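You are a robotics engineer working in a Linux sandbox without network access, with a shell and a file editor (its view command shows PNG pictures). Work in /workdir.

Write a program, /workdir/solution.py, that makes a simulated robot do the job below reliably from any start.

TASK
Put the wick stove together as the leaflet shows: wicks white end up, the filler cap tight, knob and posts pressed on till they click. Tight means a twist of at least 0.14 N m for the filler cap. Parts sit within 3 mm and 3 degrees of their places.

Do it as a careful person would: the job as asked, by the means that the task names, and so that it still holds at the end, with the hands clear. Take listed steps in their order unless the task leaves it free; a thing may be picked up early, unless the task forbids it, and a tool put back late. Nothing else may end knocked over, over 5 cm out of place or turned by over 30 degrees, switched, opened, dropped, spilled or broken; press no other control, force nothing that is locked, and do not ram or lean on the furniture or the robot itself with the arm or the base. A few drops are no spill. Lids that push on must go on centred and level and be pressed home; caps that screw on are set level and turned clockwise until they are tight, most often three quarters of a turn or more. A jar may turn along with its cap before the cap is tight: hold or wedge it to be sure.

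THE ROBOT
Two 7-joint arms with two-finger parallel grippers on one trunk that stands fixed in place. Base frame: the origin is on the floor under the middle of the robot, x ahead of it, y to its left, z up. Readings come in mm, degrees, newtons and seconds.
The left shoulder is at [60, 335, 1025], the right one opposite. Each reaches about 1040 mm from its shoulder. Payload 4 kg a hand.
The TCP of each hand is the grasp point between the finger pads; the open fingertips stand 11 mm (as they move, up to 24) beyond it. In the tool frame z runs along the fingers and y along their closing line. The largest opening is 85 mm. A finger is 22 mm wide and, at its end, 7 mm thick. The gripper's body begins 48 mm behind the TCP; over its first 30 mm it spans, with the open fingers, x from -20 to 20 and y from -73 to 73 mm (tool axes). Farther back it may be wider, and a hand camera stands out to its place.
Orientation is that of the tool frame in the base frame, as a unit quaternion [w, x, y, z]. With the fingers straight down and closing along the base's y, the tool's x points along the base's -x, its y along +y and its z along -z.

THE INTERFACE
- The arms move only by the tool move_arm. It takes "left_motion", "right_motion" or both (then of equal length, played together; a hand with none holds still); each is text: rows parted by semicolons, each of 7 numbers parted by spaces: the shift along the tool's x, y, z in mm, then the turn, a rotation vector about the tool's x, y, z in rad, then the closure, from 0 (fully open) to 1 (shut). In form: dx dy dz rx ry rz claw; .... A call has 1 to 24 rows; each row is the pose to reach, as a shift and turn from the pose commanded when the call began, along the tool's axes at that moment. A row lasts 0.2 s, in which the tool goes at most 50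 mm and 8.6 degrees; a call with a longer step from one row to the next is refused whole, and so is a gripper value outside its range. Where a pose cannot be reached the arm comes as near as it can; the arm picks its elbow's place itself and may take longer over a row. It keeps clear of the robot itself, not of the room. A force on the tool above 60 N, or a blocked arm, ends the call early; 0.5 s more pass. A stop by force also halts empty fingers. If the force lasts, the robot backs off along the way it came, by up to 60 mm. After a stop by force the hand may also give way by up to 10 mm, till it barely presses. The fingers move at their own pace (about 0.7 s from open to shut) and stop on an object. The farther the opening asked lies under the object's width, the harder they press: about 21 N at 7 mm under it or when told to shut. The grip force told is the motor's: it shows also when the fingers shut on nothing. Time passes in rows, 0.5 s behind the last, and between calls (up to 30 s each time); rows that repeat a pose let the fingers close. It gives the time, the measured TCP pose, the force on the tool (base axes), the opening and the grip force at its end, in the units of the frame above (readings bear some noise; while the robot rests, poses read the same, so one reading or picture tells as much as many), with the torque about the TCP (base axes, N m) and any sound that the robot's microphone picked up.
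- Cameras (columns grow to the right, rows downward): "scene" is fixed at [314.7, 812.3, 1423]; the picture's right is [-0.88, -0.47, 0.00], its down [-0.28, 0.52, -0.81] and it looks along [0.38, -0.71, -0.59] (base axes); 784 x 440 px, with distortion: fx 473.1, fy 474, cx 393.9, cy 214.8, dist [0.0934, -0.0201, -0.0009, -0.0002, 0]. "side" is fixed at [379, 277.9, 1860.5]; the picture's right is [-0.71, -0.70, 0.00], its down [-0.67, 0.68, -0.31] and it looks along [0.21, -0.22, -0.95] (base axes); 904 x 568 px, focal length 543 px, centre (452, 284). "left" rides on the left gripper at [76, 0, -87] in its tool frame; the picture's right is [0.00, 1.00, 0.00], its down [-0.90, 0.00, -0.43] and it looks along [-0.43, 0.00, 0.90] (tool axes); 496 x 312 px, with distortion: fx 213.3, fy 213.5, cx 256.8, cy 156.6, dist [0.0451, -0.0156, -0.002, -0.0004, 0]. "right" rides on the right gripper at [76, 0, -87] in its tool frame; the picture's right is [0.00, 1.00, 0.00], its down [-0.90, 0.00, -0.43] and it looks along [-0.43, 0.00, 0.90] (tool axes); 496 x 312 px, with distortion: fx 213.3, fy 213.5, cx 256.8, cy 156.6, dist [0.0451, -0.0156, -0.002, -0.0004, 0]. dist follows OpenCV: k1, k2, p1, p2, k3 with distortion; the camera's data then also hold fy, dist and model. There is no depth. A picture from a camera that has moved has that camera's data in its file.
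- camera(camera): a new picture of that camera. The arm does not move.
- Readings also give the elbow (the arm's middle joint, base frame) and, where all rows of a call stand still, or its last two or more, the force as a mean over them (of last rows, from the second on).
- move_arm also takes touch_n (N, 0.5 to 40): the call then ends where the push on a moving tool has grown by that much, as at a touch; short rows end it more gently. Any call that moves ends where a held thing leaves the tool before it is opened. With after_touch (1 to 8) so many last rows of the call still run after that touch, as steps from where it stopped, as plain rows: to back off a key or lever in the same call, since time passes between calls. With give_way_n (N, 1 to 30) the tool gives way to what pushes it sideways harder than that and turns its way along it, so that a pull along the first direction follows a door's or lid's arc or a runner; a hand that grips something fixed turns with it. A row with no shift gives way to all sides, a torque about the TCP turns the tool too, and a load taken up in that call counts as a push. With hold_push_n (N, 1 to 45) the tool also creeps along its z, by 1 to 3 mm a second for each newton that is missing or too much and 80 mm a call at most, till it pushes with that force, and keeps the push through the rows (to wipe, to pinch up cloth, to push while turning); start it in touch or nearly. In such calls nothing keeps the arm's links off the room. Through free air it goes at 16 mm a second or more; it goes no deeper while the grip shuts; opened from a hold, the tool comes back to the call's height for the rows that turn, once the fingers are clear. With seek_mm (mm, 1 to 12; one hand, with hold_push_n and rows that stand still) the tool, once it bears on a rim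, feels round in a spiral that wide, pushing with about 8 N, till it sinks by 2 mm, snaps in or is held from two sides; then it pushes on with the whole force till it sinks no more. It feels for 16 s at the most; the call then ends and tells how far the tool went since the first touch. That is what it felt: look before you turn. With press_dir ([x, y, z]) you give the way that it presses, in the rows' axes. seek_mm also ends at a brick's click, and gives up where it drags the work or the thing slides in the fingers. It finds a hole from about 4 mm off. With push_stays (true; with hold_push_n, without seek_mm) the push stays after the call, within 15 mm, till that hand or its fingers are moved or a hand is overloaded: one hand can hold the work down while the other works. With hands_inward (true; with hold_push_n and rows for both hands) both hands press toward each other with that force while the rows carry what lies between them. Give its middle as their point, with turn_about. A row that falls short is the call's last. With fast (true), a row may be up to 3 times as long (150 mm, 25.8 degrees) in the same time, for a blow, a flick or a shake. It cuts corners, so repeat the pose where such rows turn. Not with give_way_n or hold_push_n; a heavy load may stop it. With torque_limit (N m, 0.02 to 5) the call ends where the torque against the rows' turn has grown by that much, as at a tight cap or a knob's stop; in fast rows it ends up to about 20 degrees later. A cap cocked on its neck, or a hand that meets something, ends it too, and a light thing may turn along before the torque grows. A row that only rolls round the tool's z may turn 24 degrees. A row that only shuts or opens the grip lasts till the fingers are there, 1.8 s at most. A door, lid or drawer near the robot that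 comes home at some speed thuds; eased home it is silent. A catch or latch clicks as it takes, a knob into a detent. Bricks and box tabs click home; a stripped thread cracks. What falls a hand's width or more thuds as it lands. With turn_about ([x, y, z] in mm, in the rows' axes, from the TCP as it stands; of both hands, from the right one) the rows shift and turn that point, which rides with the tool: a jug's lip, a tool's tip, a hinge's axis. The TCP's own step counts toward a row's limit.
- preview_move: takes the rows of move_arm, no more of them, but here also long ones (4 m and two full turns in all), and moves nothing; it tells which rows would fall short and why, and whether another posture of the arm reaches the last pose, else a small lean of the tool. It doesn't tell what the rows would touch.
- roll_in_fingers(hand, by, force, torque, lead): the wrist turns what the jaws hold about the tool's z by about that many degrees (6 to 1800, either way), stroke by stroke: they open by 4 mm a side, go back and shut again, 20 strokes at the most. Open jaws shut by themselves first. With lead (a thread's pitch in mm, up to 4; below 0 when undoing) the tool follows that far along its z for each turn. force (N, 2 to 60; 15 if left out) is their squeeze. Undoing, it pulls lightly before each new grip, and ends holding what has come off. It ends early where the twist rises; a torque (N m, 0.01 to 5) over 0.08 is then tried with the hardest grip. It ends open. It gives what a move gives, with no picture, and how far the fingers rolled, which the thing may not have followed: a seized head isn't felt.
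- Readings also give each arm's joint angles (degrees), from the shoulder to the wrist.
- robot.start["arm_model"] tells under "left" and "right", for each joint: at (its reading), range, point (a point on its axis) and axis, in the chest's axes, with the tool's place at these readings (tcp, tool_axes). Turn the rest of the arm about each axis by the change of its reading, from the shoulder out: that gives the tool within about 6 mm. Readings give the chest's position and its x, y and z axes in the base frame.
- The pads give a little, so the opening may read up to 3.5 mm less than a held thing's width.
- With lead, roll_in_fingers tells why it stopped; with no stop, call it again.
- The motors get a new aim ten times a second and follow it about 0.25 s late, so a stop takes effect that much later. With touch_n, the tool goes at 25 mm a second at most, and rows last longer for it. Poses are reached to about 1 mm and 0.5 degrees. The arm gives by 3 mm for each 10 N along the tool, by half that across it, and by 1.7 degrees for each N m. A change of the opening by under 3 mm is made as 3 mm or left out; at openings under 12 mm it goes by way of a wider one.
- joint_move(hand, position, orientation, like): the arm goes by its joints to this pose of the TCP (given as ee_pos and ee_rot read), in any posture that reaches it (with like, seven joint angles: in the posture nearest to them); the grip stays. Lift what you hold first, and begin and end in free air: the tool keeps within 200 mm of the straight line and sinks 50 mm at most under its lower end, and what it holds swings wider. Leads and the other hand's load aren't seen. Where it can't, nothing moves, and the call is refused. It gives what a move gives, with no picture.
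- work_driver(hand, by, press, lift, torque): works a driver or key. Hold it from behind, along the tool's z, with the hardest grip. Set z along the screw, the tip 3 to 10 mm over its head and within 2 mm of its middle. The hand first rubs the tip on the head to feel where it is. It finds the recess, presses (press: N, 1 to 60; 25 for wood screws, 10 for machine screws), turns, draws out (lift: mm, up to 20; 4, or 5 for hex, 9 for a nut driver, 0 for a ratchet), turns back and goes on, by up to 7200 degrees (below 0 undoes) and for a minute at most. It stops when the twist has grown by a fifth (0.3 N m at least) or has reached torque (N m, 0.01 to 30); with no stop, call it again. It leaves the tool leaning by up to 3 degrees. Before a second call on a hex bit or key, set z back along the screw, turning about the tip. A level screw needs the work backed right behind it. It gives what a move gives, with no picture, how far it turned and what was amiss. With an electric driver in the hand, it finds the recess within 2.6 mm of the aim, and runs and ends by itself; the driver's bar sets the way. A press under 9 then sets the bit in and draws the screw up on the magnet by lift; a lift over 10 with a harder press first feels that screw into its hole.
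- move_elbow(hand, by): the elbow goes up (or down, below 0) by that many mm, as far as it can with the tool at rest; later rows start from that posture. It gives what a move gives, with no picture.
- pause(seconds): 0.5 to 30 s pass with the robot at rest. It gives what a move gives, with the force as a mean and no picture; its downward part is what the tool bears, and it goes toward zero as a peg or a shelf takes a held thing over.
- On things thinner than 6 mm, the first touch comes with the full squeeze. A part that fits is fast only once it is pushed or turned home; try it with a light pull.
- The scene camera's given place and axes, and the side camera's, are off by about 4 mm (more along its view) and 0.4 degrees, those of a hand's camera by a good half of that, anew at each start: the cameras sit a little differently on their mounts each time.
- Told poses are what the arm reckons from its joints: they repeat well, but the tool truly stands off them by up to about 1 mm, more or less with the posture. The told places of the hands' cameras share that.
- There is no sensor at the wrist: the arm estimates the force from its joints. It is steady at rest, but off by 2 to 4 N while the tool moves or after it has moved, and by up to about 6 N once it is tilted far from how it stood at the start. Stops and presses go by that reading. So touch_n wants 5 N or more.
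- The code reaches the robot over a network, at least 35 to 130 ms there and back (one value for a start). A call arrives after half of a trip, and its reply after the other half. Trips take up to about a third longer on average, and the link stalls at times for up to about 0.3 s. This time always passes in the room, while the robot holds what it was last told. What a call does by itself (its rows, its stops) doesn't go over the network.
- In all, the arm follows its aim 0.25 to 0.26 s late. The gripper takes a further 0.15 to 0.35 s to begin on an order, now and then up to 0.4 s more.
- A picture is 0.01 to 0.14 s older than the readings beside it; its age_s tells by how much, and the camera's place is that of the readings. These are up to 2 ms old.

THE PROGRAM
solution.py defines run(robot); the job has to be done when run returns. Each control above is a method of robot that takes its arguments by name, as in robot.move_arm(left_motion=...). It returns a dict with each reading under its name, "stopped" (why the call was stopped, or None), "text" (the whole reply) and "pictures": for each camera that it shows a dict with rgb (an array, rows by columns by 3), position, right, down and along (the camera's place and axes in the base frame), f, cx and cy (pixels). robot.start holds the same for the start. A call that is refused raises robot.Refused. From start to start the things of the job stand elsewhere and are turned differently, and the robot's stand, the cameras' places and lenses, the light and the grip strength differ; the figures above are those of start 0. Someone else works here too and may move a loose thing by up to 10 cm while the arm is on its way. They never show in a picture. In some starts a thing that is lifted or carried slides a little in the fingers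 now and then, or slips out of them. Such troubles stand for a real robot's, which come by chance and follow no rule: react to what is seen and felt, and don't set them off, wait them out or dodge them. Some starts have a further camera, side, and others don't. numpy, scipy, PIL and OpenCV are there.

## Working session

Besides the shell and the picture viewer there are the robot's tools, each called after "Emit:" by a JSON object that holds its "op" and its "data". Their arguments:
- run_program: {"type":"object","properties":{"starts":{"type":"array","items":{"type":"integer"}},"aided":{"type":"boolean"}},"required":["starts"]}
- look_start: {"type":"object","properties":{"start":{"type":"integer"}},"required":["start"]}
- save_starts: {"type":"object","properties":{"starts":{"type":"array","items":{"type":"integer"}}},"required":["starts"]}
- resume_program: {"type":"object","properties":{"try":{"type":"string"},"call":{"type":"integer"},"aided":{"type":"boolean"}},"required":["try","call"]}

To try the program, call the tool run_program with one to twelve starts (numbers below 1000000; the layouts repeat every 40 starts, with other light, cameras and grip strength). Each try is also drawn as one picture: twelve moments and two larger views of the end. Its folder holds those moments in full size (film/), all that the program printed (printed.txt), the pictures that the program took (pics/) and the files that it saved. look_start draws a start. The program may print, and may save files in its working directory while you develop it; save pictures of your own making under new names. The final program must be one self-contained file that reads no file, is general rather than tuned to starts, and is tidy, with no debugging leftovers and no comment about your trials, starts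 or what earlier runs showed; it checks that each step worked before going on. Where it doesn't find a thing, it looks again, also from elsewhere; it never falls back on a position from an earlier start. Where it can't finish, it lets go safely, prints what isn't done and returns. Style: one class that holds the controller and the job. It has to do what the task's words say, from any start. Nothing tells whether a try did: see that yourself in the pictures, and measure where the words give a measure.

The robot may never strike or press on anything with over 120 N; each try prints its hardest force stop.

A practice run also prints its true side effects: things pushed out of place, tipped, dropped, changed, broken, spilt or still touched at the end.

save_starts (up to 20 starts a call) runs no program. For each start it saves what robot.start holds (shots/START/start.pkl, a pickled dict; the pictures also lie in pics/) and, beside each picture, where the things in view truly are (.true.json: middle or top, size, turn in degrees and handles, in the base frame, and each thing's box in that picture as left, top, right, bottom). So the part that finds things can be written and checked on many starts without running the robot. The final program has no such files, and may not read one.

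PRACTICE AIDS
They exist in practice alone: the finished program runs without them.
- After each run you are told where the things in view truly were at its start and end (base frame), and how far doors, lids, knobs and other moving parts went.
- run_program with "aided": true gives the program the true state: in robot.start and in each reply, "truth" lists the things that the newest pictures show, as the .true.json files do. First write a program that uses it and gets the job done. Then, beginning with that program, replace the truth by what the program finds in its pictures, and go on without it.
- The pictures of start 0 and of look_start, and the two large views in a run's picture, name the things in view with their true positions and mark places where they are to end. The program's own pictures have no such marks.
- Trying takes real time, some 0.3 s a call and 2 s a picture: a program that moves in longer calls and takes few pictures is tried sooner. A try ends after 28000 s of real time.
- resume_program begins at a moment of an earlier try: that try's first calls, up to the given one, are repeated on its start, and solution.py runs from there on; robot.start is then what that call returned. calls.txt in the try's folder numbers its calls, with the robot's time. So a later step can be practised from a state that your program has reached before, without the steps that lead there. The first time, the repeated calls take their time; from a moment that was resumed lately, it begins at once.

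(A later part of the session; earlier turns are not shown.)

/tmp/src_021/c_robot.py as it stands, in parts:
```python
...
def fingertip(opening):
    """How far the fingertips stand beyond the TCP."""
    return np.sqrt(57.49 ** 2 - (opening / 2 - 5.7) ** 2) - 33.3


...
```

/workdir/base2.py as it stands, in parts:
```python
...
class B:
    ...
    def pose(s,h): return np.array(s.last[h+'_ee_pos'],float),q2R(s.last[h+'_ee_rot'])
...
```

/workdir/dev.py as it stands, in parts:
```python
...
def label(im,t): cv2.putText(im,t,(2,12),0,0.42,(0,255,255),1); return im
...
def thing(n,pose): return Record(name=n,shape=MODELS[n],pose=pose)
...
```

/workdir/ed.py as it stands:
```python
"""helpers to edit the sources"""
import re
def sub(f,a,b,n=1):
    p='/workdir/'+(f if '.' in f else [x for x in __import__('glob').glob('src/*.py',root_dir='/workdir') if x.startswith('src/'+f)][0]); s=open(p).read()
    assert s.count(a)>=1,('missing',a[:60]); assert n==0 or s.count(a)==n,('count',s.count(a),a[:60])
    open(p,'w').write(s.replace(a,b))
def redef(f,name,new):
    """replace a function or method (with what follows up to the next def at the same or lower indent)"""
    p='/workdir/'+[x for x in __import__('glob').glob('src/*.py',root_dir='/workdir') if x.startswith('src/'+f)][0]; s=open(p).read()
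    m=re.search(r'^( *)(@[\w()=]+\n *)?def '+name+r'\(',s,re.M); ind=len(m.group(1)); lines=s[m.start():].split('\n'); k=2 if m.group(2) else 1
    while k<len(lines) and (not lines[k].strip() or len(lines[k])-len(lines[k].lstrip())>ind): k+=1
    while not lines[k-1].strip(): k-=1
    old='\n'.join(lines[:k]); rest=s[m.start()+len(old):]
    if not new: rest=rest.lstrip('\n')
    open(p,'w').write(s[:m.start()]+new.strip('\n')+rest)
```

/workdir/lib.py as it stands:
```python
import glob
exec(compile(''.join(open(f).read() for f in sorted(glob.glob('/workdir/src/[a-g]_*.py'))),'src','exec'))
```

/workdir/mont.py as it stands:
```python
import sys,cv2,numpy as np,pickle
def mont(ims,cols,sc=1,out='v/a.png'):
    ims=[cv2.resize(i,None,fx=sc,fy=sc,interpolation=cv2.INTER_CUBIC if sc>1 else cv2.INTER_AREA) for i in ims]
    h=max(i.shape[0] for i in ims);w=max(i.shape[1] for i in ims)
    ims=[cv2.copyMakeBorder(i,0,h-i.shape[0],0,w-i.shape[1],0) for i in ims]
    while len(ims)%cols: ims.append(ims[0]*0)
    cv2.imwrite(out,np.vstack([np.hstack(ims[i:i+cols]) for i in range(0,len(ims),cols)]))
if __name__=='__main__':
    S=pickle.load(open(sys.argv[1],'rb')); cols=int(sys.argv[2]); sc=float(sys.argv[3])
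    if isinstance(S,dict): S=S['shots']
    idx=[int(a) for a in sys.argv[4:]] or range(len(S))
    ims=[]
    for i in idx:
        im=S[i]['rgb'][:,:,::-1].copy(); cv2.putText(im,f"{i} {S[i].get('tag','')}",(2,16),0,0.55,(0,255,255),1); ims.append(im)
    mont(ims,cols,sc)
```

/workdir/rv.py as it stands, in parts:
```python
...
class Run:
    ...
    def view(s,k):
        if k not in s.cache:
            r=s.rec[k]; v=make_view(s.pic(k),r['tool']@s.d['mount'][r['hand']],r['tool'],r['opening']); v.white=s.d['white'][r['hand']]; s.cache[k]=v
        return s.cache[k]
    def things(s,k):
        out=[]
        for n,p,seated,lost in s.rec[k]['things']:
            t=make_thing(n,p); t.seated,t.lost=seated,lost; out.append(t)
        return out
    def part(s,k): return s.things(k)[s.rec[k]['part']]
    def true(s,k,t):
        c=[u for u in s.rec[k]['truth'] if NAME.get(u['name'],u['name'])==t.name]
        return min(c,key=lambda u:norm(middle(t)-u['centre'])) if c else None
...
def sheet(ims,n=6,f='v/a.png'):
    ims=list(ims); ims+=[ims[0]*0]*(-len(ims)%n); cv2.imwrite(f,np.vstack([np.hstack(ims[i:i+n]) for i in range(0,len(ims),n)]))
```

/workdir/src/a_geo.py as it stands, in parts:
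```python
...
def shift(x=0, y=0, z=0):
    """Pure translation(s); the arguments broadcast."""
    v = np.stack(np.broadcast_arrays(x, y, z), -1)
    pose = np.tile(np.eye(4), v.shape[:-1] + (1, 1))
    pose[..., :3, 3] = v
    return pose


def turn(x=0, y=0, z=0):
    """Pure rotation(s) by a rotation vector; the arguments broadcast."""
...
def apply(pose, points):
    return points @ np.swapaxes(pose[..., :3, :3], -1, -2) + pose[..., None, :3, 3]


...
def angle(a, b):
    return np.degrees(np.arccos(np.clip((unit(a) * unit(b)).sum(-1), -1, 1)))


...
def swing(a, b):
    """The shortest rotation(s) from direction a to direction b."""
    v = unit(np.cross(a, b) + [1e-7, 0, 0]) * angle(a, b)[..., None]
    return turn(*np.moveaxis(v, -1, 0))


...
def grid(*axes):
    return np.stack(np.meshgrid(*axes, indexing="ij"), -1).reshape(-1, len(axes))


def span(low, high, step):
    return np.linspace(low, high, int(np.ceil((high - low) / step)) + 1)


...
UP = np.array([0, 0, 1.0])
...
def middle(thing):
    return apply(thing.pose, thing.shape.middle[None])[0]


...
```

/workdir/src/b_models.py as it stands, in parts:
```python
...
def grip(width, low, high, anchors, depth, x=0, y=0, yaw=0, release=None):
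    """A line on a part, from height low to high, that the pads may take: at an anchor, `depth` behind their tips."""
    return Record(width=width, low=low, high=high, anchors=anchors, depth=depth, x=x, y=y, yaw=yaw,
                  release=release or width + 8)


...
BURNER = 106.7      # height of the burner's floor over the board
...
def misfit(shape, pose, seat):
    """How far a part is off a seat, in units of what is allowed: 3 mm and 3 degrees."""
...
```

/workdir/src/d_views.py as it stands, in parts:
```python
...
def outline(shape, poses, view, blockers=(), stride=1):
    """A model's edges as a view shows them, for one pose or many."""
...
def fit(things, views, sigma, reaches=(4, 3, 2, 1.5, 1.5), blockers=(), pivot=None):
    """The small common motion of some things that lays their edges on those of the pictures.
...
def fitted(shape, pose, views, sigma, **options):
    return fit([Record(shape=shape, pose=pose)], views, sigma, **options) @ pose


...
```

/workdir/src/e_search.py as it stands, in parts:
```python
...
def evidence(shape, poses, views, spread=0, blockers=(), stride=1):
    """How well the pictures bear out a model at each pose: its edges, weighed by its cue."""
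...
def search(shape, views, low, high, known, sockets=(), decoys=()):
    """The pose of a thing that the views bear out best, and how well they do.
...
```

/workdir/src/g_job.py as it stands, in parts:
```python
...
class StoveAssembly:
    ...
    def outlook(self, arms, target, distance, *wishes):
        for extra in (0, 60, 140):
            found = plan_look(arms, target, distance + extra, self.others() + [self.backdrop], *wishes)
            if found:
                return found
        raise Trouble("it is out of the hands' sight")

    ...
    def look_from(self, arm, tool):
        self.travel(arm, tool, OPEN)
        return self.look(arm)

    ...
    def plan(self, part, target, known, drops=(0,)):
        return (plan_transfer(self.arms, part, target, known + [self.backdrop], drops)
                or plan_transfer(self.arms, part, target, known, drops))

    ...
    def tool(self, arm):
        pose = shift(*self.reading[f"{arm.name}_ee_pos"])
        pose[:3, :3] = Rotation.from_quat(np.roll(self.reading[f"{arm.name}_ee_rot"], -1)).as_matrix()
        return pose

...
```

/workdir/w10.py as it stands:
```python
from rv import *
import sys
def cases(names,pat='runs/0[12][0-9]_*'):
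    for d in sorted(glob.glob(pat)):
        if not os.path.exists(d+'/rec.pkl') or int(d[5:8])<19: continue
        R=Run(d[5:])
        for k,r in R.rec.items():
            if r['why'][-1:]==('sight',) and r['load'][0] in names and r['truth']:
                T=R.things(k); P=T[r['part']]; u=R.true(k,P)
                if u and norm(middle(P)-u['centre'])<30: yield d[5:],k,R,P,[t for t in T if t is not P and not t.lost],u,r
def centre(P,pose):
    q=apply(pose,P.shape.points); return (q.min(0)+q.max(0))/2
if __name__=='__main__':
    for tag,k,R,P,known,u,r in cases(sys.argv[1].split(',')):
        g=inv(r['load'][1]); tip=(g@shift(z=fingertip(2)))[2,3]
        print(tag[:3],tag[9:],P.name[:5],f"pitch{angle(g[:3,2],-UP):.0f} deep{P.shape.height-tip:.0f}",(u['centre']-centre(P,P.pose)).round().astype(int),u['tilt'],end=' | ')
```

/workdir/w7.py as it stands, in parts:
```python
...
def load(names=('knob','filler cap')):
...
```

```bash
cd /workdir && python - <<'E'
from ed import *
redef('g_','look_closely','''
    def look_closely(self, things):
        """Views of some things from new sides: two, or four if a small thing's ends must be told apart."""
        points = np.concatenate([apply(thing.pose, thing.shape.spots) for thing in things])
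        axis, count = (things[0].pose[:3, 2], 4) if things[0].shape.mouth else (None, 2)
        views = things[0].views[-1:]
        for _ in range(count):
            place = self.outlook(self.arms, points, 175 + 0.4 * np.ptp(points, axis=0).max(), 30, views, axis)
            views.append(self.look_from(*place))
        return views[-count:]
''')
E
sed -n 283,305p src/g_job.py; python w10.py "heat shield,outer chimney"; echo; grep -n -i -A14 "heat shield" runs/023_start66/log.txt | head -80
```

```text
    def shoot(self, arm):
        picture = self.robot.camera(camera=arm.name)["pictures"][arm.name]
        tool = camera_pose(picture) @ inv(CAMERA)
        tool[:3, 3] = self.tool(arm)[:3, 3]
        return Record(arm=arm, picture=picture, tool=tool, opening=self.width(arm))

    @staticmethod
    def develop(shot):
        view = make_view(shot.picture, shot.tool @ shot.arm.mount, shot.tool, shot.opening)
        view.white = shot.arm.white
        return view

    def register(self, view):
        """The small motion that takes the stove as it is known to the stove as one view shows it."""
        guides = [self.stove] + [thing for thing in self.things if thing.seated]
        return fit(guides, [view], [1.2, 1.2, 0.4, 0.1, 0.1, 0.3], blockers=self.others())

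    def sight(self, arm):
        """See how the load sits in the fingers, which let it slide and swivel. Returns the line of sight to its foot."""
        view, tool, load = self.look(arm), self.tool(arm), arm.load
        shape, known = load.part.shape, self.others(load.part)
        pads = tool @ shift(z=fingertip(load.grip.width) - load.grip.depth)
        pivot = shift(*pads[:3, 3]) @ swing(tool[:3, 2], -UP) @ shift(*-tool[:3, 3]) @ tool
019 0 outer pitch30 deep13 [-1  0  1] 2 | 019 0 heat  pitch30 deep12 [-2  0  2] 1 | 019 10 outer pitch0 deep14 [-2  0 -1] 0 | 019 10 heat  pitch0 deep9 [-2  0 -1] 1 | 019 13 outer pitch15 deep14 [0 1 0] 0 | 019 13 heat  pitch30 deep12 [-3  1 -2] 0 | 019 19 outer pitch15 deep14 [0 1 3] 1 | 019 19 heat  pitch15 deep9 [-1  0  2] 2 | 019 21 outer pitch15 deep15 [ 1 -1  2] 1 | 019 21 heat  pitch15 deep13 [ 0 -3 -2] 2 | 019 5 outer pitch15 deep14 [ 1 -1  0] 2 | 019 5 heat  pitch30 deep12 [ 0 -1  0] 1 | 020 11 outer pitch30 deep12 [-1  1  2] 2 | 020 11 heat  pitch30 deep12 [-1  0 -1] 1 | 020 12 outer pitch30 deep14 [-1 -1  2] 2 | 020 12 heat  pitch30 deep12 [-1 -2  2] 1 | 020 15 outer pitch30 deep13 [-1 -1  2] 2 | 020 15 heat  pitch30 deep12 [-1  1  3] 2 | 020 27 outer pitch30 deep13 [ 0 -1  1] 2 | 020 27 heat  pitch30 deep12 [ 1 -1  2] 1 | 020 38 outer pitch0 deep14 [-1  0  3] 0 | 020 38 heat  pitch30 deep13 [-2 -1  3] 1 | 020 4 outer pitch30 deep14 [ 0 -1  1] 1 | 020 4 heat  pitch15 deep12 [ 3 -1 -5] 2 | 020 5 outer pitch15 deep14 [-1 -3 -1] 3 | 020 5 heat  pitch15 deep13 [ 0 -1  1] 1 | 020 6 outer pitch30 deep13 [-1 -1  3] 1 | 020 6 heat  pitch30 deep13 [-2  0  2] 1 | 020 9 outer pitch30 deep13 [ 0 -1  4] 1 | 020 9 heat  pitch30 deep13 [-2 -1  3] 1 | 021 11 outer pitch30 deep13 [0 0 0] 2 | 021 11 heat  pitch30 deep13 [-1 -3  0] 1 | 021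 14 outer pitch15 deep14 [1 0 0] 1 | 021 14 heat  pitch0 deep10 [-3  0 -2] 2 | 021 17 outer pitch0 deep14 [0 0 0] 1 | 021 17 heat  pitch0 deep9 [-1 -1 -1] 2 | 021 18 outer pitch0 deep14 [-1 -1  5] 0 | 021 18 heat  pitch0 deep9 [-1 -1 -1] 1 | 021 2 outer pitch15 deep14 [0 0 1] 2 | 021 2 heat  pitch15 deep14 [0 0 2] 1 | 021 3 outer pitch15 deep13 [0 2 2] 0 | 021 3 heat  pitch15 deep13 [ 1 -2  0] 1 | 021 38 outer pitch15 deep14 [ 0 -1  3] 1 | 021 38 heat  pitch30 deep13 [-2 -1  2] 1 | 021 7 outer pitch30 deep13 [0 0 2] 2 | 021 7 heat  pitch30 deep12 [-1 -2  3] 1 | 022 11 outer pitch30 deep13 [0 0 0] 2 | 022 11 heat  pitch30 deep12 [ 1 -1  1] 1 | 022 16 outer pitch15 deep14 [2 0 0] 2 | 022 16 heat  pitch15 deep13 [-1 -2  0] 1 | 022 2 outer pitch0 deep14 [0 1 0] 0 | 022 2 heat  pitch15 deep13 [ 1 -2 -1] 1 | 022 20 outer pitch30 deep13 [-1  0  2] 2 | 022 20 heat  pitch30 deep11 [-1  0  3] 1 | 022 22 outer pitch0 deep14 [-1 -1 -2] 0 | 022 22 heat  pitch0 deep13 [ 0 -1 -1] 1 | 022 23 outer pitch30 deep14 [-1  0  0] 2 | 022 23 heat  pitch30 deep12 [0 0 1] 1 | 022 24 outer pitch15 deep14 [0 0 1] 1 | 022 24 heat  pitch15 deep13 [0 1 2] 1 | 022 8 outer pitch0 deep14 [ 0 -1 -1] 0 | 022 8 heat  pitch0 deep13 [ 0 -2 -1] 1 | 023 65 outer pitch0 deep15 [-2  0  0] 1 | 023 65 heat  pitch0 deep12 [-1  0 -1] 1 | 023 66 outer pitch15 deep15 [0 0 0] 1 | 023 66 heat  pitch15 deep10 [-6  4 -8] 6 | 023 66 heat  pitch17 deep11 [-4  3 -5] 5 | 023 68 outer pitch0 deep15 [-2  0  0] 0 | 023 68 heat  pitch0 deep13 [-1 -1  1] 1 | 023 69 outer pitch15 deep13 [ 0  1 -1] 1 | 023 69 heat  pitch0 deep13 [-2 -1  0] 1 | 023 70 outer pitch15 deep14 [0 0 1] 1 | 023 70 heat  pitch15 deep13 [0 0 1] 1 | 023 71 outer pitch15 deep14 [0 0 0] 1 | 023 71 heat  pitch15 deep13 [-1  2 -4] 1 | 023 71 heat  pitch14 deep11 [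 -7   3 -13] 7 | 023 72 outer pitch30 deep13 [-1  1  1] 2 | 023 72 heat  pitch30 deep13 [ 0 -1  2] 1 | 023 73 outer pitch15 deep14 [1 0 1] 1 | 023 73 heat  pitch0 deep10 [-2 -3 -2] 2 | 
95:434/86  locate heat shield [  54.4 -345.6   52.5] T0 {'ev': 0.21, 's': 0.34} err[ 0.  -0.   0.3] T0/0
96:434/86  plan_fitting heat shield right c1.4 w2/18 pitch15 at[-48.6  41.1 118.8] drop0
97-439/87  pick ev0.22 moved[ 0.1  0.1 -0.7] w2.3 f23.3 err[-0.1 -0.2 -0.4] T0/0
98-442/88    sight hold[-4.2  0.5 -2.2]r[-0.3 -2.1  0.2] err[ 4.4 -6.8  8.8] T2/6
99-446/89   register [-0.8 -0.1  0.6]r[0.  0.  0.2] err[ 3.2 -5.8  7.6] T0/6
100-448/89    tap True z118.1 F[-0.7, -0.8, -1.4]
101-451/89    tap True z116.4 F[-1.5, 2.0, 0.4]
102-454/89    tap True z116.5 F[-0.5, -0.6, 0.7]
103-457/89    tap True z116.3 F[-0.9, -1.2, 1.1]
104-460/89    tap True z117.1 F[-1.6, -1.1, -0.8]
105-463/89    tap True z115.6 F[0.0, -0.1, 0.2]
106-466/89    tap True z116.1 F[-0.4, -1.0, 0.8]
107-469/90    sight hold[-3.4 -0.8  9.2]r[ 0.5 -0.5 -0. ] err[ 3.1 -2.6 -4.9] T1/5
108-473/91   register [-0.7 -0.1  0.5]r[0.  0.  0.2] err[ 3.  -3.1 -4.6] T0/4
109-475/91    tap True z108.8 F[-1.1, -1.6, -2.0]
110-478/92  confirm ev0.24 misfit0.53 err[ 4.3 -1.5 -5.6] T2/5
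```

```bash
cd /workdir && cat dev.py | head -60; grep -n -A22 "locate heat shield" runs/023_start71/log.txt | head -60; python - <<'E'
from rv import *
R=Run('023_start66'); R2=Run('023_start71')
ims=[]
def full(R,k):
    t=R.part(k); v=R.view(k)
    im=v.image[...,::-1].astype(np.uint8).copy(); im=cv2.resize(im,None,fx=1.5,fy=1.5)
    e=outline(t.shape,t.pose,v)
    for p in e.pixels[e.seen]: cv2.circle(im,(int(p[0]*1.5+.25),int(p[1]*1.5+.25)),1,(0,0,255),-1)
    return label(im,f"{k} {R.rec[k]['why'][-1]}")
ks=[k for k,r in R2.rec.items() if r['why'][-1:]==('sight',) and r['load'][0]=='heat shield']
sheet([full(R,88),full(R,90),full(R,92),full(R2,ks[-1])],2)
E
```

```text
import pickle,glob,numpy as np,cv2
from mont import mont
from t3 import proj
DS={int(f.split('start')[1].split('/')[0]):f for f in sorted(glob.glob('runs/01[56]_*/shots.pkl'))}
def load(s): return pickle.load(open(DS[s],'rb'))
def cropat(v,X,w,size=160):
    u=proj(v,X); w=w*v['f']/np.linalg.norm(v['position']-X)
    M=np.array([[size/w,0,size/2-u[0]*size/w],[0,size/w,size/2-u[1]*size/w]])
    return cv2.warpAffine(v['rgb'][:,:,::-1],M,(size,size),flags=cv2.INTER_CUBIC)
from lib import *
np.set_printoptions(precision=2,suppress=True,linewidth=200)
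def campose(v):
    C=np.eye(4);C[:3]=np.column_stack([v[k] for k in ('right','down','along','position')]); return C
def prep(s,mode='tool'):
    d=load(s); d['mount']={}
    for h in HANDS:
        V=[v for v in d['shots'] if v['cam']==h and v['width']>84][:3]
        d['mount'][h]=calibrate(V,V[0]['width'])
    for v in d['shots']:
        if v['cam'] not in HANDS: continue
        T=campose(v)@inv(CAMERA)
        if mode=='tool': T[:3,3]=v['tool'][:3,3]
        v['T']=T; v['view']=make_view(v,T@d['mount'][v['cam']],T,v['width']); v['view'].hand=v['cam']
    return d
def show(view,items,X=None,w=None,size=240,mask=False,img=None):
    im=(view.image[:,:,::-1] if img is None else np.dstack([img*255]*3)).clip(0,255).astype(np.uint8).copy()
    if mask: im[~view.free]=im[~view.free]//2+np.array([100,0,0],np.uint8)
    if X is None: M=np.array([[1.,0,0],[0,1,0]]); sz=im.shape[1::-1]
    else:
        u=project(view,np.array(X,float)); k=size/(w*view.lens[0,0]/norm(view.eye-X)); M=np.array([[k,0,size/2-u[0]*k],[0,k,size/2-u[1]*k]]); sz=(size,size)
    im=cv2.warpAffine(im,M,sz,flags=cv2.INTER_CUBIC)
    for shape,pose,*c in items:
        e=outline(shape,pose,view); px,seen=e.pixels,e.seen
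        for p in px[seen]@M[:,:2].T+M[:,2]: cv2.circle(im,tuple((p*16).astype(int)),14,c[0] if c else (255,0,255),-1,cv2.LINE_AA,4)
    return im
def label(im,t): cv2.putText(im,t,(2,12),0,0.42,(0,255,255),1); return im
NAME={'stove wick':'wick','wick knob':'knob','support post':'post'}
def whiten(d):
    for h in HANDS:
        V=[v['view'] for v in d['shots'] if v['cam']==h]; W=board_colour(V[:2])
        for v in V: v.white=W
def thing(n,pose): return Record(name=n,shape=MODELS[n],pose=pose)
def mid(t): return apply(t.pose,t.shape.middle[None])[0]
def cmp(t,T):
    c=[u for u in T if NAME.get(u['name'],u['name'])==t.name]
    if not c: return ''
    P=apply(t.pose,t.shape.points); m=(P.min(0)+P.max(0))/2
    u=min(c,key=lambda u:norm(m-u['centre'])); return f"err {m-u['centre']} tilt {angle(t.pose[:3,2],UP):.0f}/{u['tilt']}"
96:454/97  locate heat shield [  55.1 -345.7   52.9] T0 {'ev': 0.22, 's': 0.37} err[ 0.5 -0.5  2.6] T0/0
97-454/97  plan_fitting heat shield right c1.5 w2/18 pitch15 at[ 63.4   4.4 115.4] drop0
98-459/98  pick ev0.29 moved[ 0.  -0.3 -1.8] w3.2 f22.5 err[ 0.7 -0.4  0.8] T0/0
99-462/99    sight hold[ 1.6 -2.2  3.4]r[1.1 1.4 0.3] err[ 0.3 -0.   1.1] T2/1
100-466/100   register [-0.3  0.7  0.2]r[ 0.1  0.1 -0. ] err[ 3.5 -2.6 10.2] T0/4
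101-468/100    tap True z117.9 F[-0.4, 0.5, 0.4]
102-471/100    tap True z110.8 F[-1.9, -0.3, -1.4]
103-474/100    tap True z118.5 F[-1.2, -0.7, -1.4]
104-477/100    tap True z110.4 F[-1.5, -0.5, -1.8]
105-480/100    tap True z118.9 F[-1.8, -0.3, -1.7]
106-483/100    tap True z117.4 F[-1.2, 0.9, -2.9]
107-486/100    tap True z112.0 F[-1.7, -0.6, -1.0]
108-489/101    sight hold[1.9 0.2 4. ]r[-0.1  1.5 -0. ] err[ 7.3 -2.1 10. ] T1/7
109-493/102   register [-0.5  0.7 -0.1]r[ 0.  0. -0.] err[ 7.4 -1.8  9.4] T0/7
110-495/102    tap True z118.4 F[-0.2, -0.6, -1.0]
111-498/102    tap True z116.1 F[-1.1, 0.2, 0.1]
112-501/102    tap True z115.7 F[-1.4, 0.2, -0.3]
113-504/102    tap True z107.9 F[-0.6, -0.1, -1.3]
114-507/103  confirm ev0.25 misfit0.38 err[ 0.1 -0.8  0.8] T1/0
115-512/105 locate post rack [ -60.8 -350.9   82.1] T0 {'ev': 0.25, 's': 0.26} 
116-532/113  plan_fitting post left c1.8 w12/28 pitch15 at[  0.7   2.5 147.8] drop0
117-539/114  pick ev0.17 moved[-0.2  0.6 -0.2] w12.2 f26.9 err[-0.2  0.1  1.7] T0/0
118-544/115    sight hold[-0.3 -0.4  0.3]r[ 0.1 -0.3  0. ] err[-0.   0.4  1.1] T1/0
```

View /workdir/v/a.png

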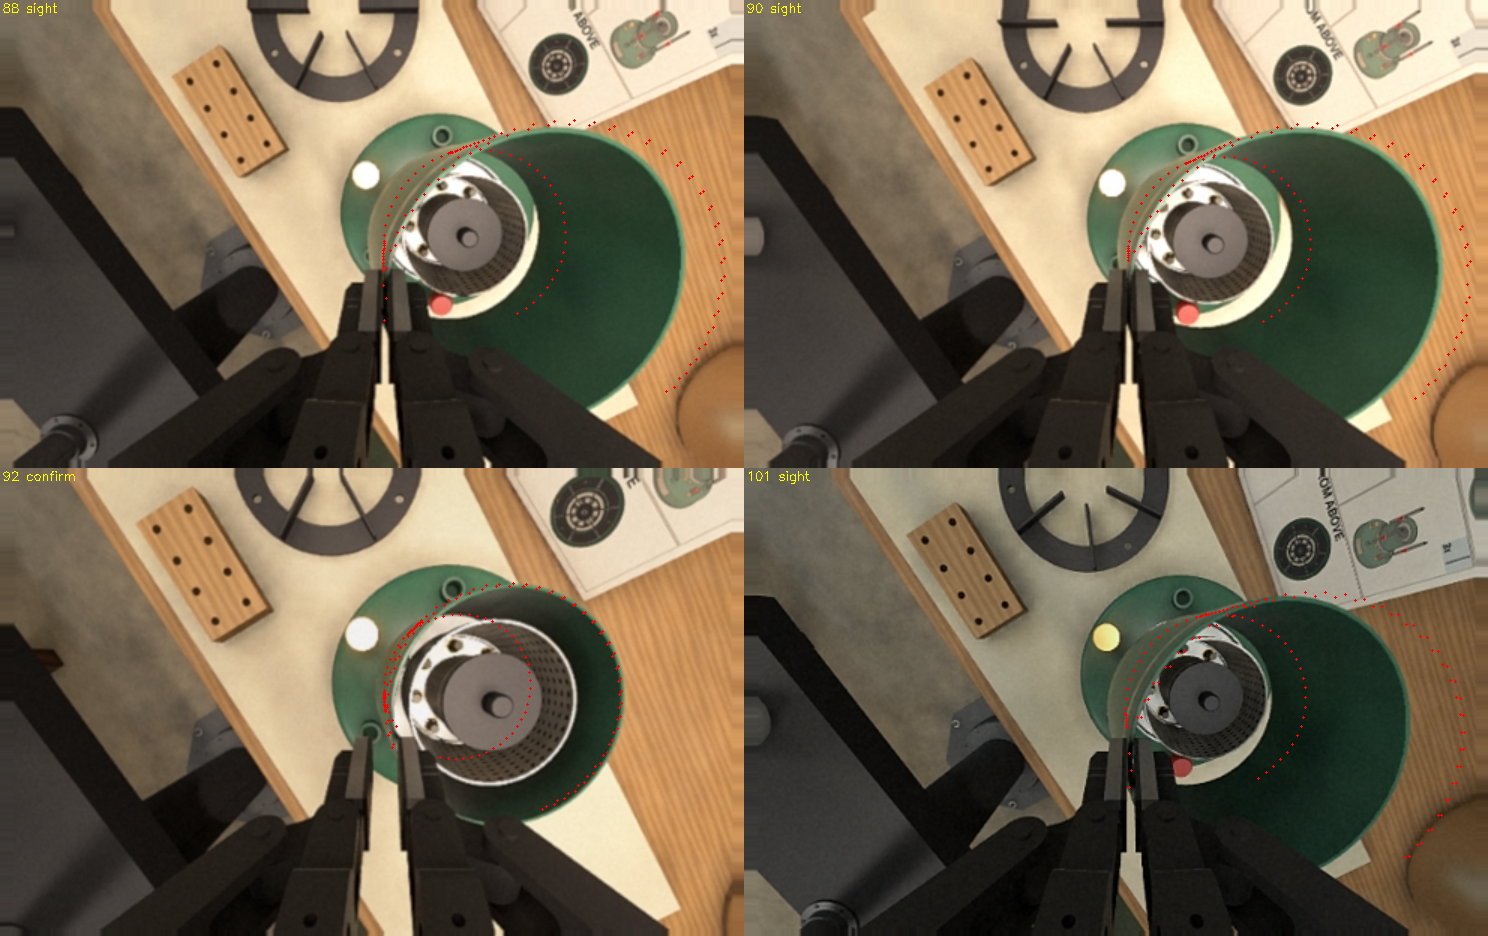

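```bash
cd /workdir && cat > w11.py <<'E'
from w10 import *
import time
def old(view,tool,hold,grip,shape,known):
    pads = tool @ shift(z=fingertip(grip.width) - grip.depth)
    pivot = shift(*pads[:3, 3]) @ swing(tool[:3, 2], -UP) @ shift(*-tool[:3, 3]) @ tool
    sigma = [0.6, 0.2, 0.9, 0.4, 2, 0.4]
    slides = np.array([0, 4, 8])
    poses = np.array([fitted(shape, pose, [view], sigma, reaches=(6, 4, 3, 2, 1.5, 1.5), blockers=known, pivot=pivot) for pose in shift(z=-slides) @ tool @ hold])
    return poses[np.argmax(evidence(shape, poses, [view], 0, known) * (1 - slides / 34))]
def new(view,tool,hold,grip,shape,known):
    pads = tool @ shift(z=fingertip(grip.width) - grip.depth)
    pivot = shift(*pads[:3, 3]) @ swing(tool[:3, 2], -UP) @ shift(*-tool[:3, 3]) @ tool
    sigma = [0.6, 0.2, 0.9, 1.2 if grip.y else 0.4, 2, 0.4]
    slide,droop,swivel=grid([0,4,8],span(-9,9,1.5) if grip.y else [0],span(-6,6,2)  if grip.y else [0]).T
    poses=shift(z=-slide)@pivot@turn(droop,swivel)@inv(pivot)@tool@hold
    prior=1-slide/34-abs(droop)/100-abs(swivel)/200
    best=np.argsort(-evidence(shape,poses,[view],2,known,2)*prior)[:6]
    poses = np.array([fitted(shape, pose, [view], sigma, reaches=(6, 4, 3, 2, 1.5, 1.5), blockers=known, pivot=pivot) for pose in poses[best]])
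    return poses[np.argmax(evidence(shape, poses, [view], 0, known) * prior[best])]
if __name__=='__main__':
  E={}
  for tag,k,R,P,known,u,r in cases(sys.argv[1].split(',')):
    v=R.view(k); out=[]
    for f in (old,new):
        t0=time.time(); p=f(v,r['tool'],r['load'][1],r['load'][2],P.shape,known); e=np.r_[centre(P,p)-u['centre'],angle(p[:3,2]*np.sign(p[2,2]),UP)-u['tilt']]; out.append((e,evidence(P.shape,p,[v],0,known))); E.setdefault(f.__name__,[]).append(e)
    if max(abs(out[0][0]).max(),abs(out[1][0]).max())>2.5: print(tag,k,P.name,out[0][0].round(1),f'{out[0][1]:.2f}',out[1][0].round(1),f'{out[1][1]:.2f} {time.time()-t0:.1f}s')
  for n,e in E.items(): e=np.array(e); print(n,len(e),'mean',e.mean(0),'rms',np.sqrt((e**2).mean(0)),'median abs',np.median(abs(e),0))
E
python w11.py "heat shield" & python w11.py "outer chimney" > /tmp/o.txt; wait; cat /tmp/o.txt
```

```text
020_start9 91 heat shield [-0.6  0.2 -2.9 -0.4] 0.31 [-0.7  0.3 -3.1 -0.2] 0.31 0.2s
021_start7 226 heat shield [ 0.4  0.6 -3.3 -0.1] 0.25 [ 0.5  0.6 -3.4 -0.1] 0.25 0.2s
022_start20 88 heat shield [-0.3 -0.1 -2.  -0.3] 0.26 [-0.2  0.1 -3.  -0. ] 0.29 0.2s
023_start66 88 heat shield [ 6.6 -2.8  4.  -3.1] 0.09 [ 0.4 -0.7  0.6  0.8] 0.23 0.3s
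023_start66 90 heat shield [ 3.2 -2.4 -4.8 -4.2] 0.19 [0.5 0.4 0.  0.1] 0.23 0.2s
023_start71 101 heat shield [ 7.3 -1.9 13.3 -5.5] 0.09 [0.1 0.1 0.7 1. ] 0.28 0.2s
old 41 mean [ 0.51  0.29 -0.86 -0.35] rms [1.76 1.12 2.73 1.23] median abs [0.57 0.81 1.19 0.25]
new 41 mean [ 0.11  0.45 -1.09  0.13] rms [0.7  0.91 1.51 0.4 ] median abs [0.47 0.74 1.14 0.21]
020_start38 161 outer chimney [ 1.2  1.4 -3.4  0.1] 0.26 [ 1.2  1.4 -3.4  0.2] 0.27 0.3s
021_start7 220 outer chimney [-1.   0.7 -2.9 -0.3] 0.21 [-1.2  0.4 -2.4 -0.1] 0.22 0.2s
old 39 mean [ 0.03 -0.   -0.97 -0.45] rms [0.65 0.81 1.27 0.77] median abs [0.44 0.54 0.89 0.43]
new 39 mean [ 0.09 -0.01 -1.04 -0.14] rms [0.68 0.86 1.31 0.46] median abs [0.51 0.59 0.96 0.38]
```

```bash
cd /workdir && cat > w12.py <<'E'
from w10 import *
import time
def ccases(names,pat='runs/0[12][0-9]_*'):
    for d in sorted(glob.glob(pat)):
        if not os.path.exists(d+'/rec.pkl') or int(d[5:8])<20: continue
        R=Run(d[5:])
        for k,r in R.rec.items():
            if r['why'][-1:]==('confirm',) and r['truth']:
                T=R.things(k); P=T[r['part']]; u=R.true(k,P)
                if P.name in names and u and norm(middle(P)-u['centre'])<30: yield d[5:],k,R,P,T,u,r
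def best_fit(shape,poses,priors,view,sigma,known):
    best=np.argsort(-evidence(shape,poses,[view],2,known,2)*priors)[:6]
    best=np.r_[best,priors.argmax()]
    poses=np.array([fitted(shape,pose,[view],sigma,blockers=known) for pose in poses[best]])
    ev=evidence(shape,poses,[view],0,known)
    return poses[np.argmax(ev*priors[best])],ev[:-1].max(),ev[-1]
if __name__=='__main__':
  n=0
  for tag,k,R,P,T,u,r in ccases(sys.argv[1].split(',')):
    v=R.view(k); known=[t for t in T if t is not P and not t.lost]; shape=P.shape; n+=1
    M=fit([T[0]]+[t for t in T if t.seated],[v],[1.2,1.2,.4,.1,.1,.3],blockers=[t for t in T if not t.lost])
    t0=time.time()
    x,y,z,a,b=grid([-5,0,5],[-5,0,5],[0,6],[-5,0,5],[-5,0,5]).T
    poses=M@P.pose@shift(x,y,z)@turn(a,b)
    pri=np.where((x==0)&(y==0)&(z==0)&(a==0)&(b==0),1.,0.85)
    p,e1,e0=best_fit(shape,poses,pri,v,[1,1,1,1,1,.5],known); p=inv(M)@p
    m=misfit(shape,p,P.pose)
    if m>0.8 or e1>1.1*e0 or u['tilt']>2: print(tag,k,P.name,f'misfit{m:.2f} seat{e0:.2f} alt{e1:.2f}',(centre(P,p)-u['centre']).round(1),'true off',(u['centre']-centre(P,P.pose)).round(1),u['tilt'],f'{time.time()-t0:.1f}s')
  print(n)
E
python w12.py "heat shield,flame spreader,knob" & python w12.py "outer chimney,inner chimney,pan support,filler cap" > /tmp/o.txt; wait; cat /tmp/o.txt
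```

```text
022_start11 90 heat shield misfit0.88 seat0.23 alt0.23 [ 0.4  0.4 -1.1] true off [-0.1 -1.  -1.5] 0 0.3s
023_start66 92 heat shield misfit0.53 seat0.24 alt0.25 [ 4.3 -1.5 -5.6] true off [-3.5  0.4  6. ] 5 0.3s
99
020_start12 24 filler cap misfit0.15 seat0.20 alt0.23 [0.9 0.8 0.9] true off [-0.8 -0.6 -1.4] 0 0.2s
020_start12 98 outer chimney misfit0.52 seat0.20 alt0.22 [ 0.1 -0.1 -0.3] true off [ 0.4 -0.5 -1.1] 0 0.3s
162
```

```bash
cd /workdir && cat > w13.py <<'E'
from w10 import *
import time
for d in sorted(glob.glob('runs/02[23]_*')):
    if not os.path.exists(d+'/rec.pkl'): continue
    R=Run(d[5:]); ks=[k for k,r in R.rec.items() if r['why'][-1:]==('survey',) and any(n=='heat shield' and s for n,p,s,l in r['things'])][:8]
    if len(ks)<8: continue
    T=R.things(ks[0]); P=[t for t in T if t.name=='heat shield'][0]; known=[t for t in T if t is not P and not t.lost]
    V=[R.view(k) for k in (ks[3],ks[6])]; seat=T[0].pose@shift(z=BURNER); u=R.true(ks[3],P); t0=time.time()
    c=apply(seat,P.shape.middle[None])[0]; z=T[0].pose[2,3]
    pose,s=search(P.shape,V,np.r_[c[:2]-20,z+BURNER-10],np.r_[c[:2]+20,z+BURNER+15],known,[seat])
    ps=fitted(P.shape,seat,V,[1.5,1.5,2,1,1,1],blockers=known)
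    print(d[5:],f'misfit{misfit(P.shape,pose,seat):.2f} s{s:.2f} seat{1.05*evidence(P.shape,ps,V,0,known):.2f}',(centre(P,pose)-u['centre']).round(1),f"{angle(pose[:3,2],UP):.0f}/{u['tilt']} {time.time()-t0:.0f}s")
E
python w13.py
```

```text
022_start11 misfit0.73 s0.36 seat0.36 [-0.2  0.5  0.2] 2/0 2s
022_start16 misfit0.50 s0.43 seat0.43 [-0.1  0.8  0.5] 0/0 2s
022_start2 misfit0.35 s0.46 seat0.46 [-0.4  0.9  0.4] 0/0 2s
022_start20 misfit0.44 s0.42 seat0.42 [-0.1 -1.1 -1.2] 0/0 2s
022_start22 misfit0.54 s0.42 seat0.42 [ 1.2  0.6 -0.1] 1/0 2s
022_start23 misfit0.48 s0.48 seat0.48 [ 0.5 -0.2 -0.6] 1/0 2s
022_start24 misfit0.37 s0.45 seat0.45 [ 0.1  0.5 -1.1] 1/0 2s
022_start8 misfit0.69 s0.44 seat0.44 [ 0.   0.1 -0.4] 1/0 2s
023_start65 misfit0.51 s0.44 seat0.44 [ 0.1 -0.8  0.3] 0/0 2s
023_start66 misfit2.02 s0.36 seat0.31 [ 0.5  1.  -1. ] 5/5 2s
023_start68 misfit0.40 s0.45 seat0.45 [-0.7 -0.5 -0.4] 0/0 2s
023_start69 misfit0.28 s0.43 seat0.43 [-0.   0.9  0.4] 1/0 2s
023_start70 misfit0.67 s0.42 seat0.42 [ 1.2  0.9 -1.3] 2/0 2s
023_start71 misfit0.60 s0.47 seat0.47 [ 0.4 -0.1  0.3] 1/0 2s
023_start72 misfit0.65 s0.42 seat0.42 [-0.2 -0.6 -1.2] 1/0 2s
023_start73 misfit0.56 s0.39 seat0.39 [-1.4  1.  -0.1] 2/0 2s
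```

```bash
cd /workdir && for d in runs/019_* runs/02[0-3]_*; do [ -f $d/log.txt ] || continue; python - "$d" <<'E'
import sys,re
L=open(sys.argv[1]+'/log.txt').read().split('\n'); cur=None; out=[]
for i,l in enumerate(L):
    m=re.search(r'plan(?:_fitting)? ([a-z ]+?) (left|right)',l)
    if m: cur=m.group(1)
    if 'slipped' in l and 'TROUBLE' in l:
        nxt=[x for x in L[i:] if ' locate '+str(cur) in x][:1]
        out.append(f"{cur}@{l.split()[2].split('>',1)[-1]} -> "+(re.sub(r'\{.*\}','',nxt[0].split(cur)[1])[:60] if nxt else '?'))
if out: print(sys.argv[1][5:],*out,sep='\n    ')
E
done
```

```text
019_start19
    outer chimney@insert>travel ->  [  11.  -192.1   45.2] T0  err[-0.7  0.3  0.5] T0/0 cpu16
    outer chimney@insert>travel ->  [  10.6 -173.9   43.3] T0  err[-0.3 -0.5 -1.3] T0/0 cpu17
019_start5
    heat shield@insert>travel ->  [  61.8 -352.2   50.5] T0  err[ 0.1 -0.8 -0.8] T0/0 cpu14
020_start11
    post@insert>travel ->  [ -60.4 -309.6   81.8] T0  err[-0.3  0.2  1. ] T0/0 cpu12
    post@insert ->  [ -69.2 -358.2   38.8] T90  err[-114.  -436.3 -105.1] T90/0
020_start12
    wick@insert>travel ->  [-180.3  181.3   31.4] T0  err[ 0.3 -0.1  0.8] T0/0
020_start5
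    filler cap@insert>travel ->  [-163.9  336.5    8.2] T0  err[ 0.5 -0.2  1. ] T0/0 cpu25
021_start11
    post@travel ->  [  -7.6 -186.8    5.7] T90  err[0.7 2.1 0.9] T90/90 cpu63
021_start18
    wick@insert>travel ->  [-139.6  217.6   31.9] T0  err[0.1 0.  0.5] T0/0
    outer chimney@insert>travel ->  [ 172.7 -184.3   37.1] T2  err[ 4.1  1.  -2.3] T2/9 cpu22
    post@travel ->  [-129.4 -226.1    6. ] T90  err[-173.6 -301.3 -138.4] T90/0
021_start2
    post@insert>travel -> ?
021_start7
    wick@insert>travel ->  [-72.6 225.5   6.4] T85  err[ 0.5 -0.6 -0.3] T85/86 cpu37
    wick@lay_aside>travel ->  [-185.5 -330.9    3.4] T90  err[ 2.6 -0.  -1.2] T90/90 cpu4
    wick@lay_aside>travel ->  [-183.7 -327.1    3.8] T90  err[ 1.4  0.8 -0.9] T90/90 cpu5
022_start2
    knob@insert>travel ->  [-121.    83.6    8.7] T179  err[0.4 0.2 2. ] T179/180 cpu3
    inner chimney@insert>travel ->  [-143.8 -468.7   30.6] T0  err[ 0.5 -0.1  1.8] T0/0 cpu30
    post@insert>travel ->  [125.1 -62.9   4.3] T91  err[ 0.2 -0.6 -0.4] T91/90 cpu68
022_start23
    wick@insert>travel ->  [-140.5  290.3   31.9] T0  err[0.1 0.5 0.4] T0/0
022_start8
    knob@insert>travel ->  [-186.1  115.8    8.6] T0  err[-0.6  0.2  1.9] T0/0 cpu31
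    post@insert>travel ->  [ -59.6 -349.6   82.2] T0  err[-105.1 -427.2  -61.5] T0/0
023_start68
    post@insert>travel ->  [ -60.8 -349.    81.8] T0  err[-482.7   -9.2   87.9] T0/90
    post@insert>travel -> ?
```

```bash
cd /workdir && ls runs/023_start68* runs/023_start68*/film | head -40; python - <<'E'
import json,glob,numpy as np
for s in sorted(glob.glob('shots/*'),key=lambda x:int(x.split('/')[1]))[:40]:
    T={}
    for f in glob.glob(s+'/pics/*.true.json')+glob.glob(s+'/*.true.json'):
        t=json.load(open(f)); t=t['things'] if isinstance(t,dict) else t
        for u in t: T[u['name']]=u
    if s.endswith('/0'): print(list(T))
    S=[u for n,u in T.items() if 'stove' in n and 'wick' not in n]
    if not S: continue
    c=np.array(S[0]['centre'])
    if int(s.split('/')[1])%4==0: print(s,c,[(n,(np.array(u['centre'])-c)[:2].round().tolist(),u['size'],u.get('turn')) for n,u in T.items() if any(k in n for k in('leaflet','pot','table','stand','can','bottle'))])
E
```

```text
runs/023_start68:
calls.txt
film
film.png
log.txt
moves.txt
pics
printed.txt
rec.pkl
solution.py

runs/023_start68/film:
00_0s.png
01_43s.png
02_126s.png
03_159s.png
04_230s.png
05_343s.png
06_490s.png
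07_681s.png
08_937s.png
09_1106s.png
10_1298s.png
11_1442s.png
['stove wick', 'inner chimney', 'outer chimney', 'heat shield', 'flame spreader', 'pan support', 'filler cap', 'wick knob', 'support post']
```

View /workdir/runs/023_start68/film.png

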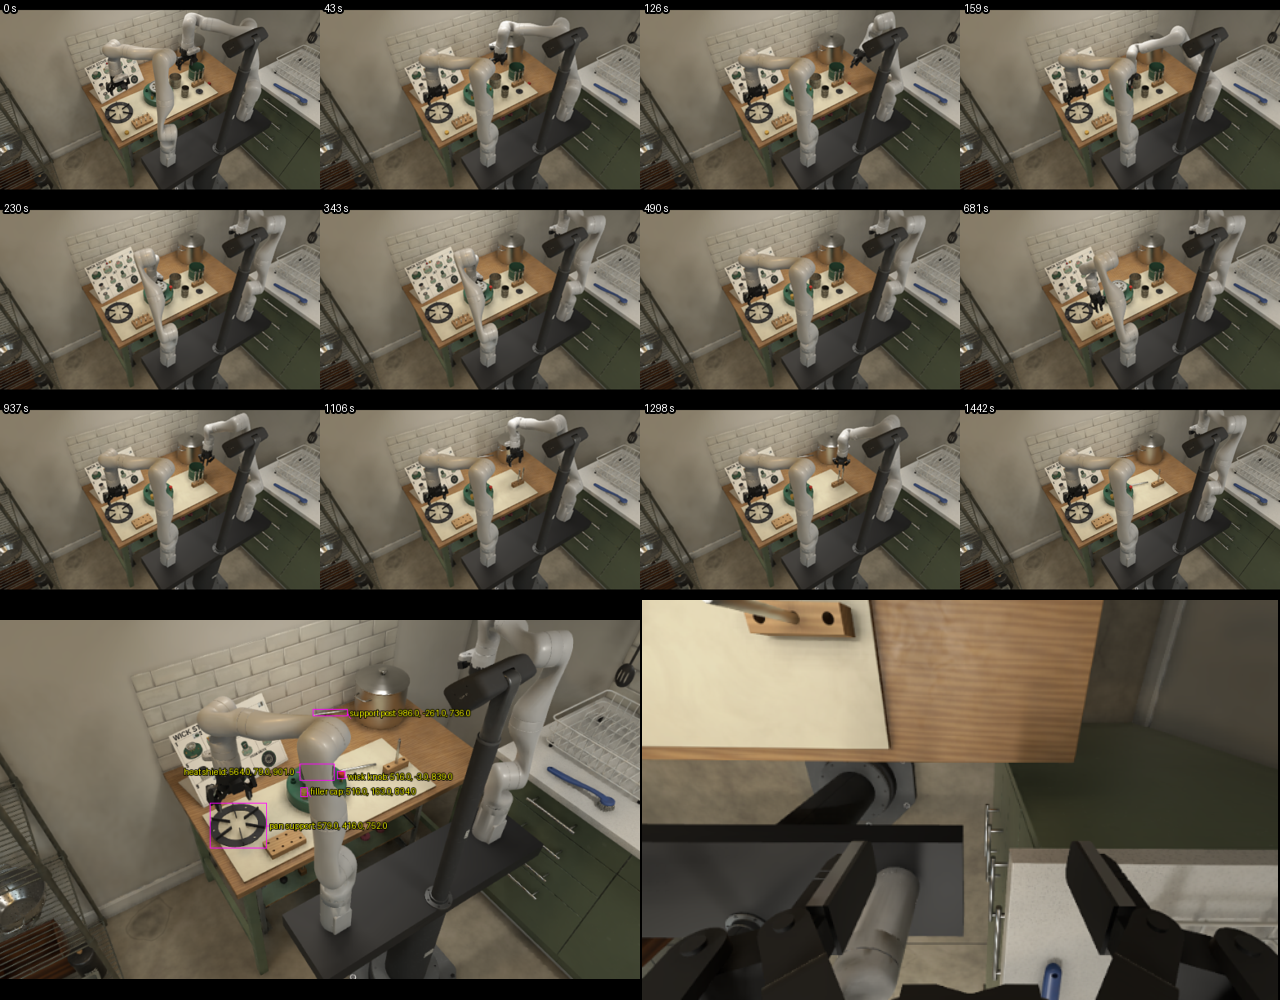

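```bash
cd /workdir && grep -n "post" runs/023_start68/log.txt | cut -c1-200 | head -50; grep -n -B12 -A3 "left the tool" runs/023_start68/moves.txt | cut -c1-260 | head -50
```

```text
100:440/92 locate post rack [ -60.7 -348.9   82. ] T0 {'ev': 0.25, 's': 0.21} 
101:460/100  plan_fitting post left c1.3 w12/28 pitch15 at[  0.    2.6 147.8] drop0
109:519/123  plan_fitting post right c1.3 w12/28 pitch15 at[  0.    2.6 147.8] drop0
114:538/126  locate post [ -60.8 -349.    81.8] T0 {'ev': 0.03, 's': 0.15} err[-482.7   -9.2   87.9] T0/90
115:538/126  plan_fitting post right c1.3 w12/28 pitch15 at[ -1.3  -2.3 147.8] drop0
120:556/129  locate post [ -61.  -348.8   81.9] T0 {'ev': 0.02, 's': 0.15} err[-482.9   -9.    88. ] T0/90
121:556/129  plan_fitting post right c1.4 w12/28 pitch15 at[ -1.3  -2.3 147.8] drop0
125:569/130  plan_fitting post right c1.3 w12/28 pitch15 at[  0.    2.6 147.8] drop0
130:588/133  locate post [ -61.5 -389.7   81.6] T0 {'ev': 0.3, 's': 0.15} err[-483.3  -50.    87.7] T0/90
131:588/133  plan_fitting post right c1.4 w12/28 pitch15 at[  1.3  -2.3 147.8] drop0
136:606/136  locate post [ -60.4 -389.5   81.7] T0 {'ev': 0.3, 's': 0.15} err[-482.3  -49.8   87.9] T0/90
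137:606/136  plan_fitting post right c1.4 w12/28 pitch15 at[ -0.   -2.6 147.8] drop0
458-455 t997.4 move_ r n7  p[658.9, -257.9, 1051.7] F[-2.0, 0.2, 1.3] w85.1 f0.1 J[4, 34, -8, 59, 7, 77, -11] 
459-457 t999.8 move_ r n8  p[554.0, -39.4, 1031.7] F[-1.6, 0.3, 2.7] w85.1 f0.1 J[38, 22, -3, 90, 27, 48, -56] 
460-459 t1001.3 move_ r n4  p[490.2, -29.4, 1052.0] F[-0.9, -0.7, 2.0] w85.1 f0.1 J[33, 24, -9, 75, 11, 73, -43] 
461-#  plan_fitting post left c1.3 w12/28 pitch15 at[  0.    2.6 147.8] drop0
462-461 t1005.6 move_ r n15  p[380.5, -481.0, 1081.4] F[0.5, 1.7, 2.3] w85.1 f0.0 J[-14, 6, 13, 94, -1, 80, 27] 
463-462 t1006.9 joint r n1  p[380.2, -480.2, 1080.1] F[0.4, 1.9, 2.8] w85.1 f0.0 J[-19, 6, 7, 94, -1, 80, 26] 
464-463 t1012.7 move_ l n22  p[497.1, -218.6, 934.1] F[0.6, 0.1, 1.4] w28.2 f0.1 J[44, 50, -19, 54, 17, 63, -8] 
465-465 t1014.6 move_ l n2  p[495.8, -221.4, 923.8] F[0.8, 1.0, 0.4] w28.2 f0.1 J[43, 50, -20, 55, 17, 61, -8] 
466-466 t1017.2 move_ l n10 {'touch_n': 7} p[501.7, -227.5, 889.4] F[0.2, 0.7, 2.2] w28.2 f0.0 J[44, 54, -18, 55, 18, 58, -8] 
467-467 t1018.8 move_ l n2  p[501.8, -227.8, 890.2] F[0.7, 0.3, 2.0] w12.2 f27.6 J[44, 53, -18, 56, 18, 58, -8] 
468-#  pick ev0.14 moved[ 0.4 -0.7 -0.1] w12.2 f27.6 err[-0.4 -0.5  0. ] T0/0
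469-468 t1020.3 move_ l n4  p[502.1, -227.6, 935.9] F[0.1, 0.8, -0.8] w12.2 f28.0 J[44, 51, -19, 51, 17, 64, -7] 
470:469 t1021.7 move_ l n15  p[532.1, -119.1, 1022.5] F[-0.5, 1.1, 0.4] w0.0 f22.0 J[29, 42, -27, 56, 14, 72, 12] ['stopped in row 5 (left hand): the held thing left the tool']
471:#    ! ['stopped in row 5 (left hand): the held thing left the tool']
472-# TROUBLE bring>insert>travel it slipped out of the fingers {'ev': 0.14, 's': 0.21}
473-#   find_in_holes False {'ev': 0.14, 's': 0.21}
474-470 t1026.2 move_ l n19  p[490.6, 481.8, 1050.7] F[-0.1, -0.1, 0.6] w85.1 f0.0 J[-25, 14, -4, 90, -3, 67, 22] 
--
603-603 t1415.9 move_ r n10  p[523.5, -290.7, 963.3] F[0.9, 0.6, 2.6] w85.1 f0.1 J[4, 32, -1, 79, 0, 79, -4] 
604-605 t1420.6 move_ r n18  p[494.0, -272.8, 964.2] F[0.1, 1.3, 2.0] w85.1 f0.1 J[-5, 23, -27, 98, 23, 62, 89] 
605-#   find_in_holes True {'ev': 0.3, 's': 0.15}
606-#  locate post [ -60.4 -389.5   81.7] T0 {'ev': 0.3, 's': 0.15} err[-482.3  -49.8   87.9] T0/90
607-#  plan_fitting post right c1.4 w12/28 pitch15 at[ -0.   -2.6 147.8] drop0
608-607 t1426.0 move_ r n10  p[495.6, -322.9, 948.6] F[0.7, 2.7, 4.1] w28.5 f0.0 J[-24, 20, -20, 105, -8, 50, 67] 
609-608 t1427.4 move_ r n2 {'touch_n': 10} p[495.2, -321.9, 933.5] F[-0.5, 1.7, 3.9] w28.5 f0.1 J[-24, 21, -20, 106, -8, 47, 67] 
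610-610 t1428.6 move_ r n2  p[496.8, -319.9, 923.0] F[2.5, 0.7, 2.4] w28.5 f0.0 J[-23, 22, -20, 107, -8, 44, 67] 
611-611 t1431.2 move_ r n10 {'touch_n': 7} p[502.6, -312.5, 890.0] F[-1.0, -0.1, 2.7] w28.5 f0.1 J[-21, 26, -19, 109, -7, 39, 66] 
612-612 t1432.8 move_ r n2  p[502.6, -312.5, 890.1] F[-1.1, -0.1, 2.9] w11.5 f28.2 J[-21, 26, -19, 109, -7, 39, 66] 
613-#  pick ev0.16 moved[-0.2 -0.  -0.3] w11.5 f28.2 err[-482.3  -49.8   87.6] T0/90
614-613 t1436.1 move_ r n11  p[501.8, -313.4, 1070.3] F[0.1, 1.8, 2.6] w11.5 f27.7 J[-23, 14, -20, 89, -9, 71, 62] 
615:614 t1437.7 move_ r n19  p[595.0, -184.5, 1076.6] F[1.1, 1.1, 4.7] w0.0 f19.8 J[-3, 28, -21, 68, -1, 75, 43] ['heard: thud', 'stopped in row 5 (right hand): the held thing left the tool']
616:#    ! ['heard: thud', 'stopped in row 5 (right hand): the held thing left the tool']
617-# TROUBLE bring>insert>travel it slipped out of the fingers {'ev': 0.16, 's': 0.15}
618-615 t1440.7 move_ r n12  p[379.5, -480.0, 1080.0] F[1.6, 1.9, 3.4] w85.1 f0.0 J[-26, 6, -1, 94, 0, 80, 26] 
619-616 t1441.8 joint r n1  p[379.9, -479.7, 1079.8] F[1.6, 1.8, 3.5] w85.1 f0.1 J[-26, 6, -1, 94, 0, 80, 25] 
```

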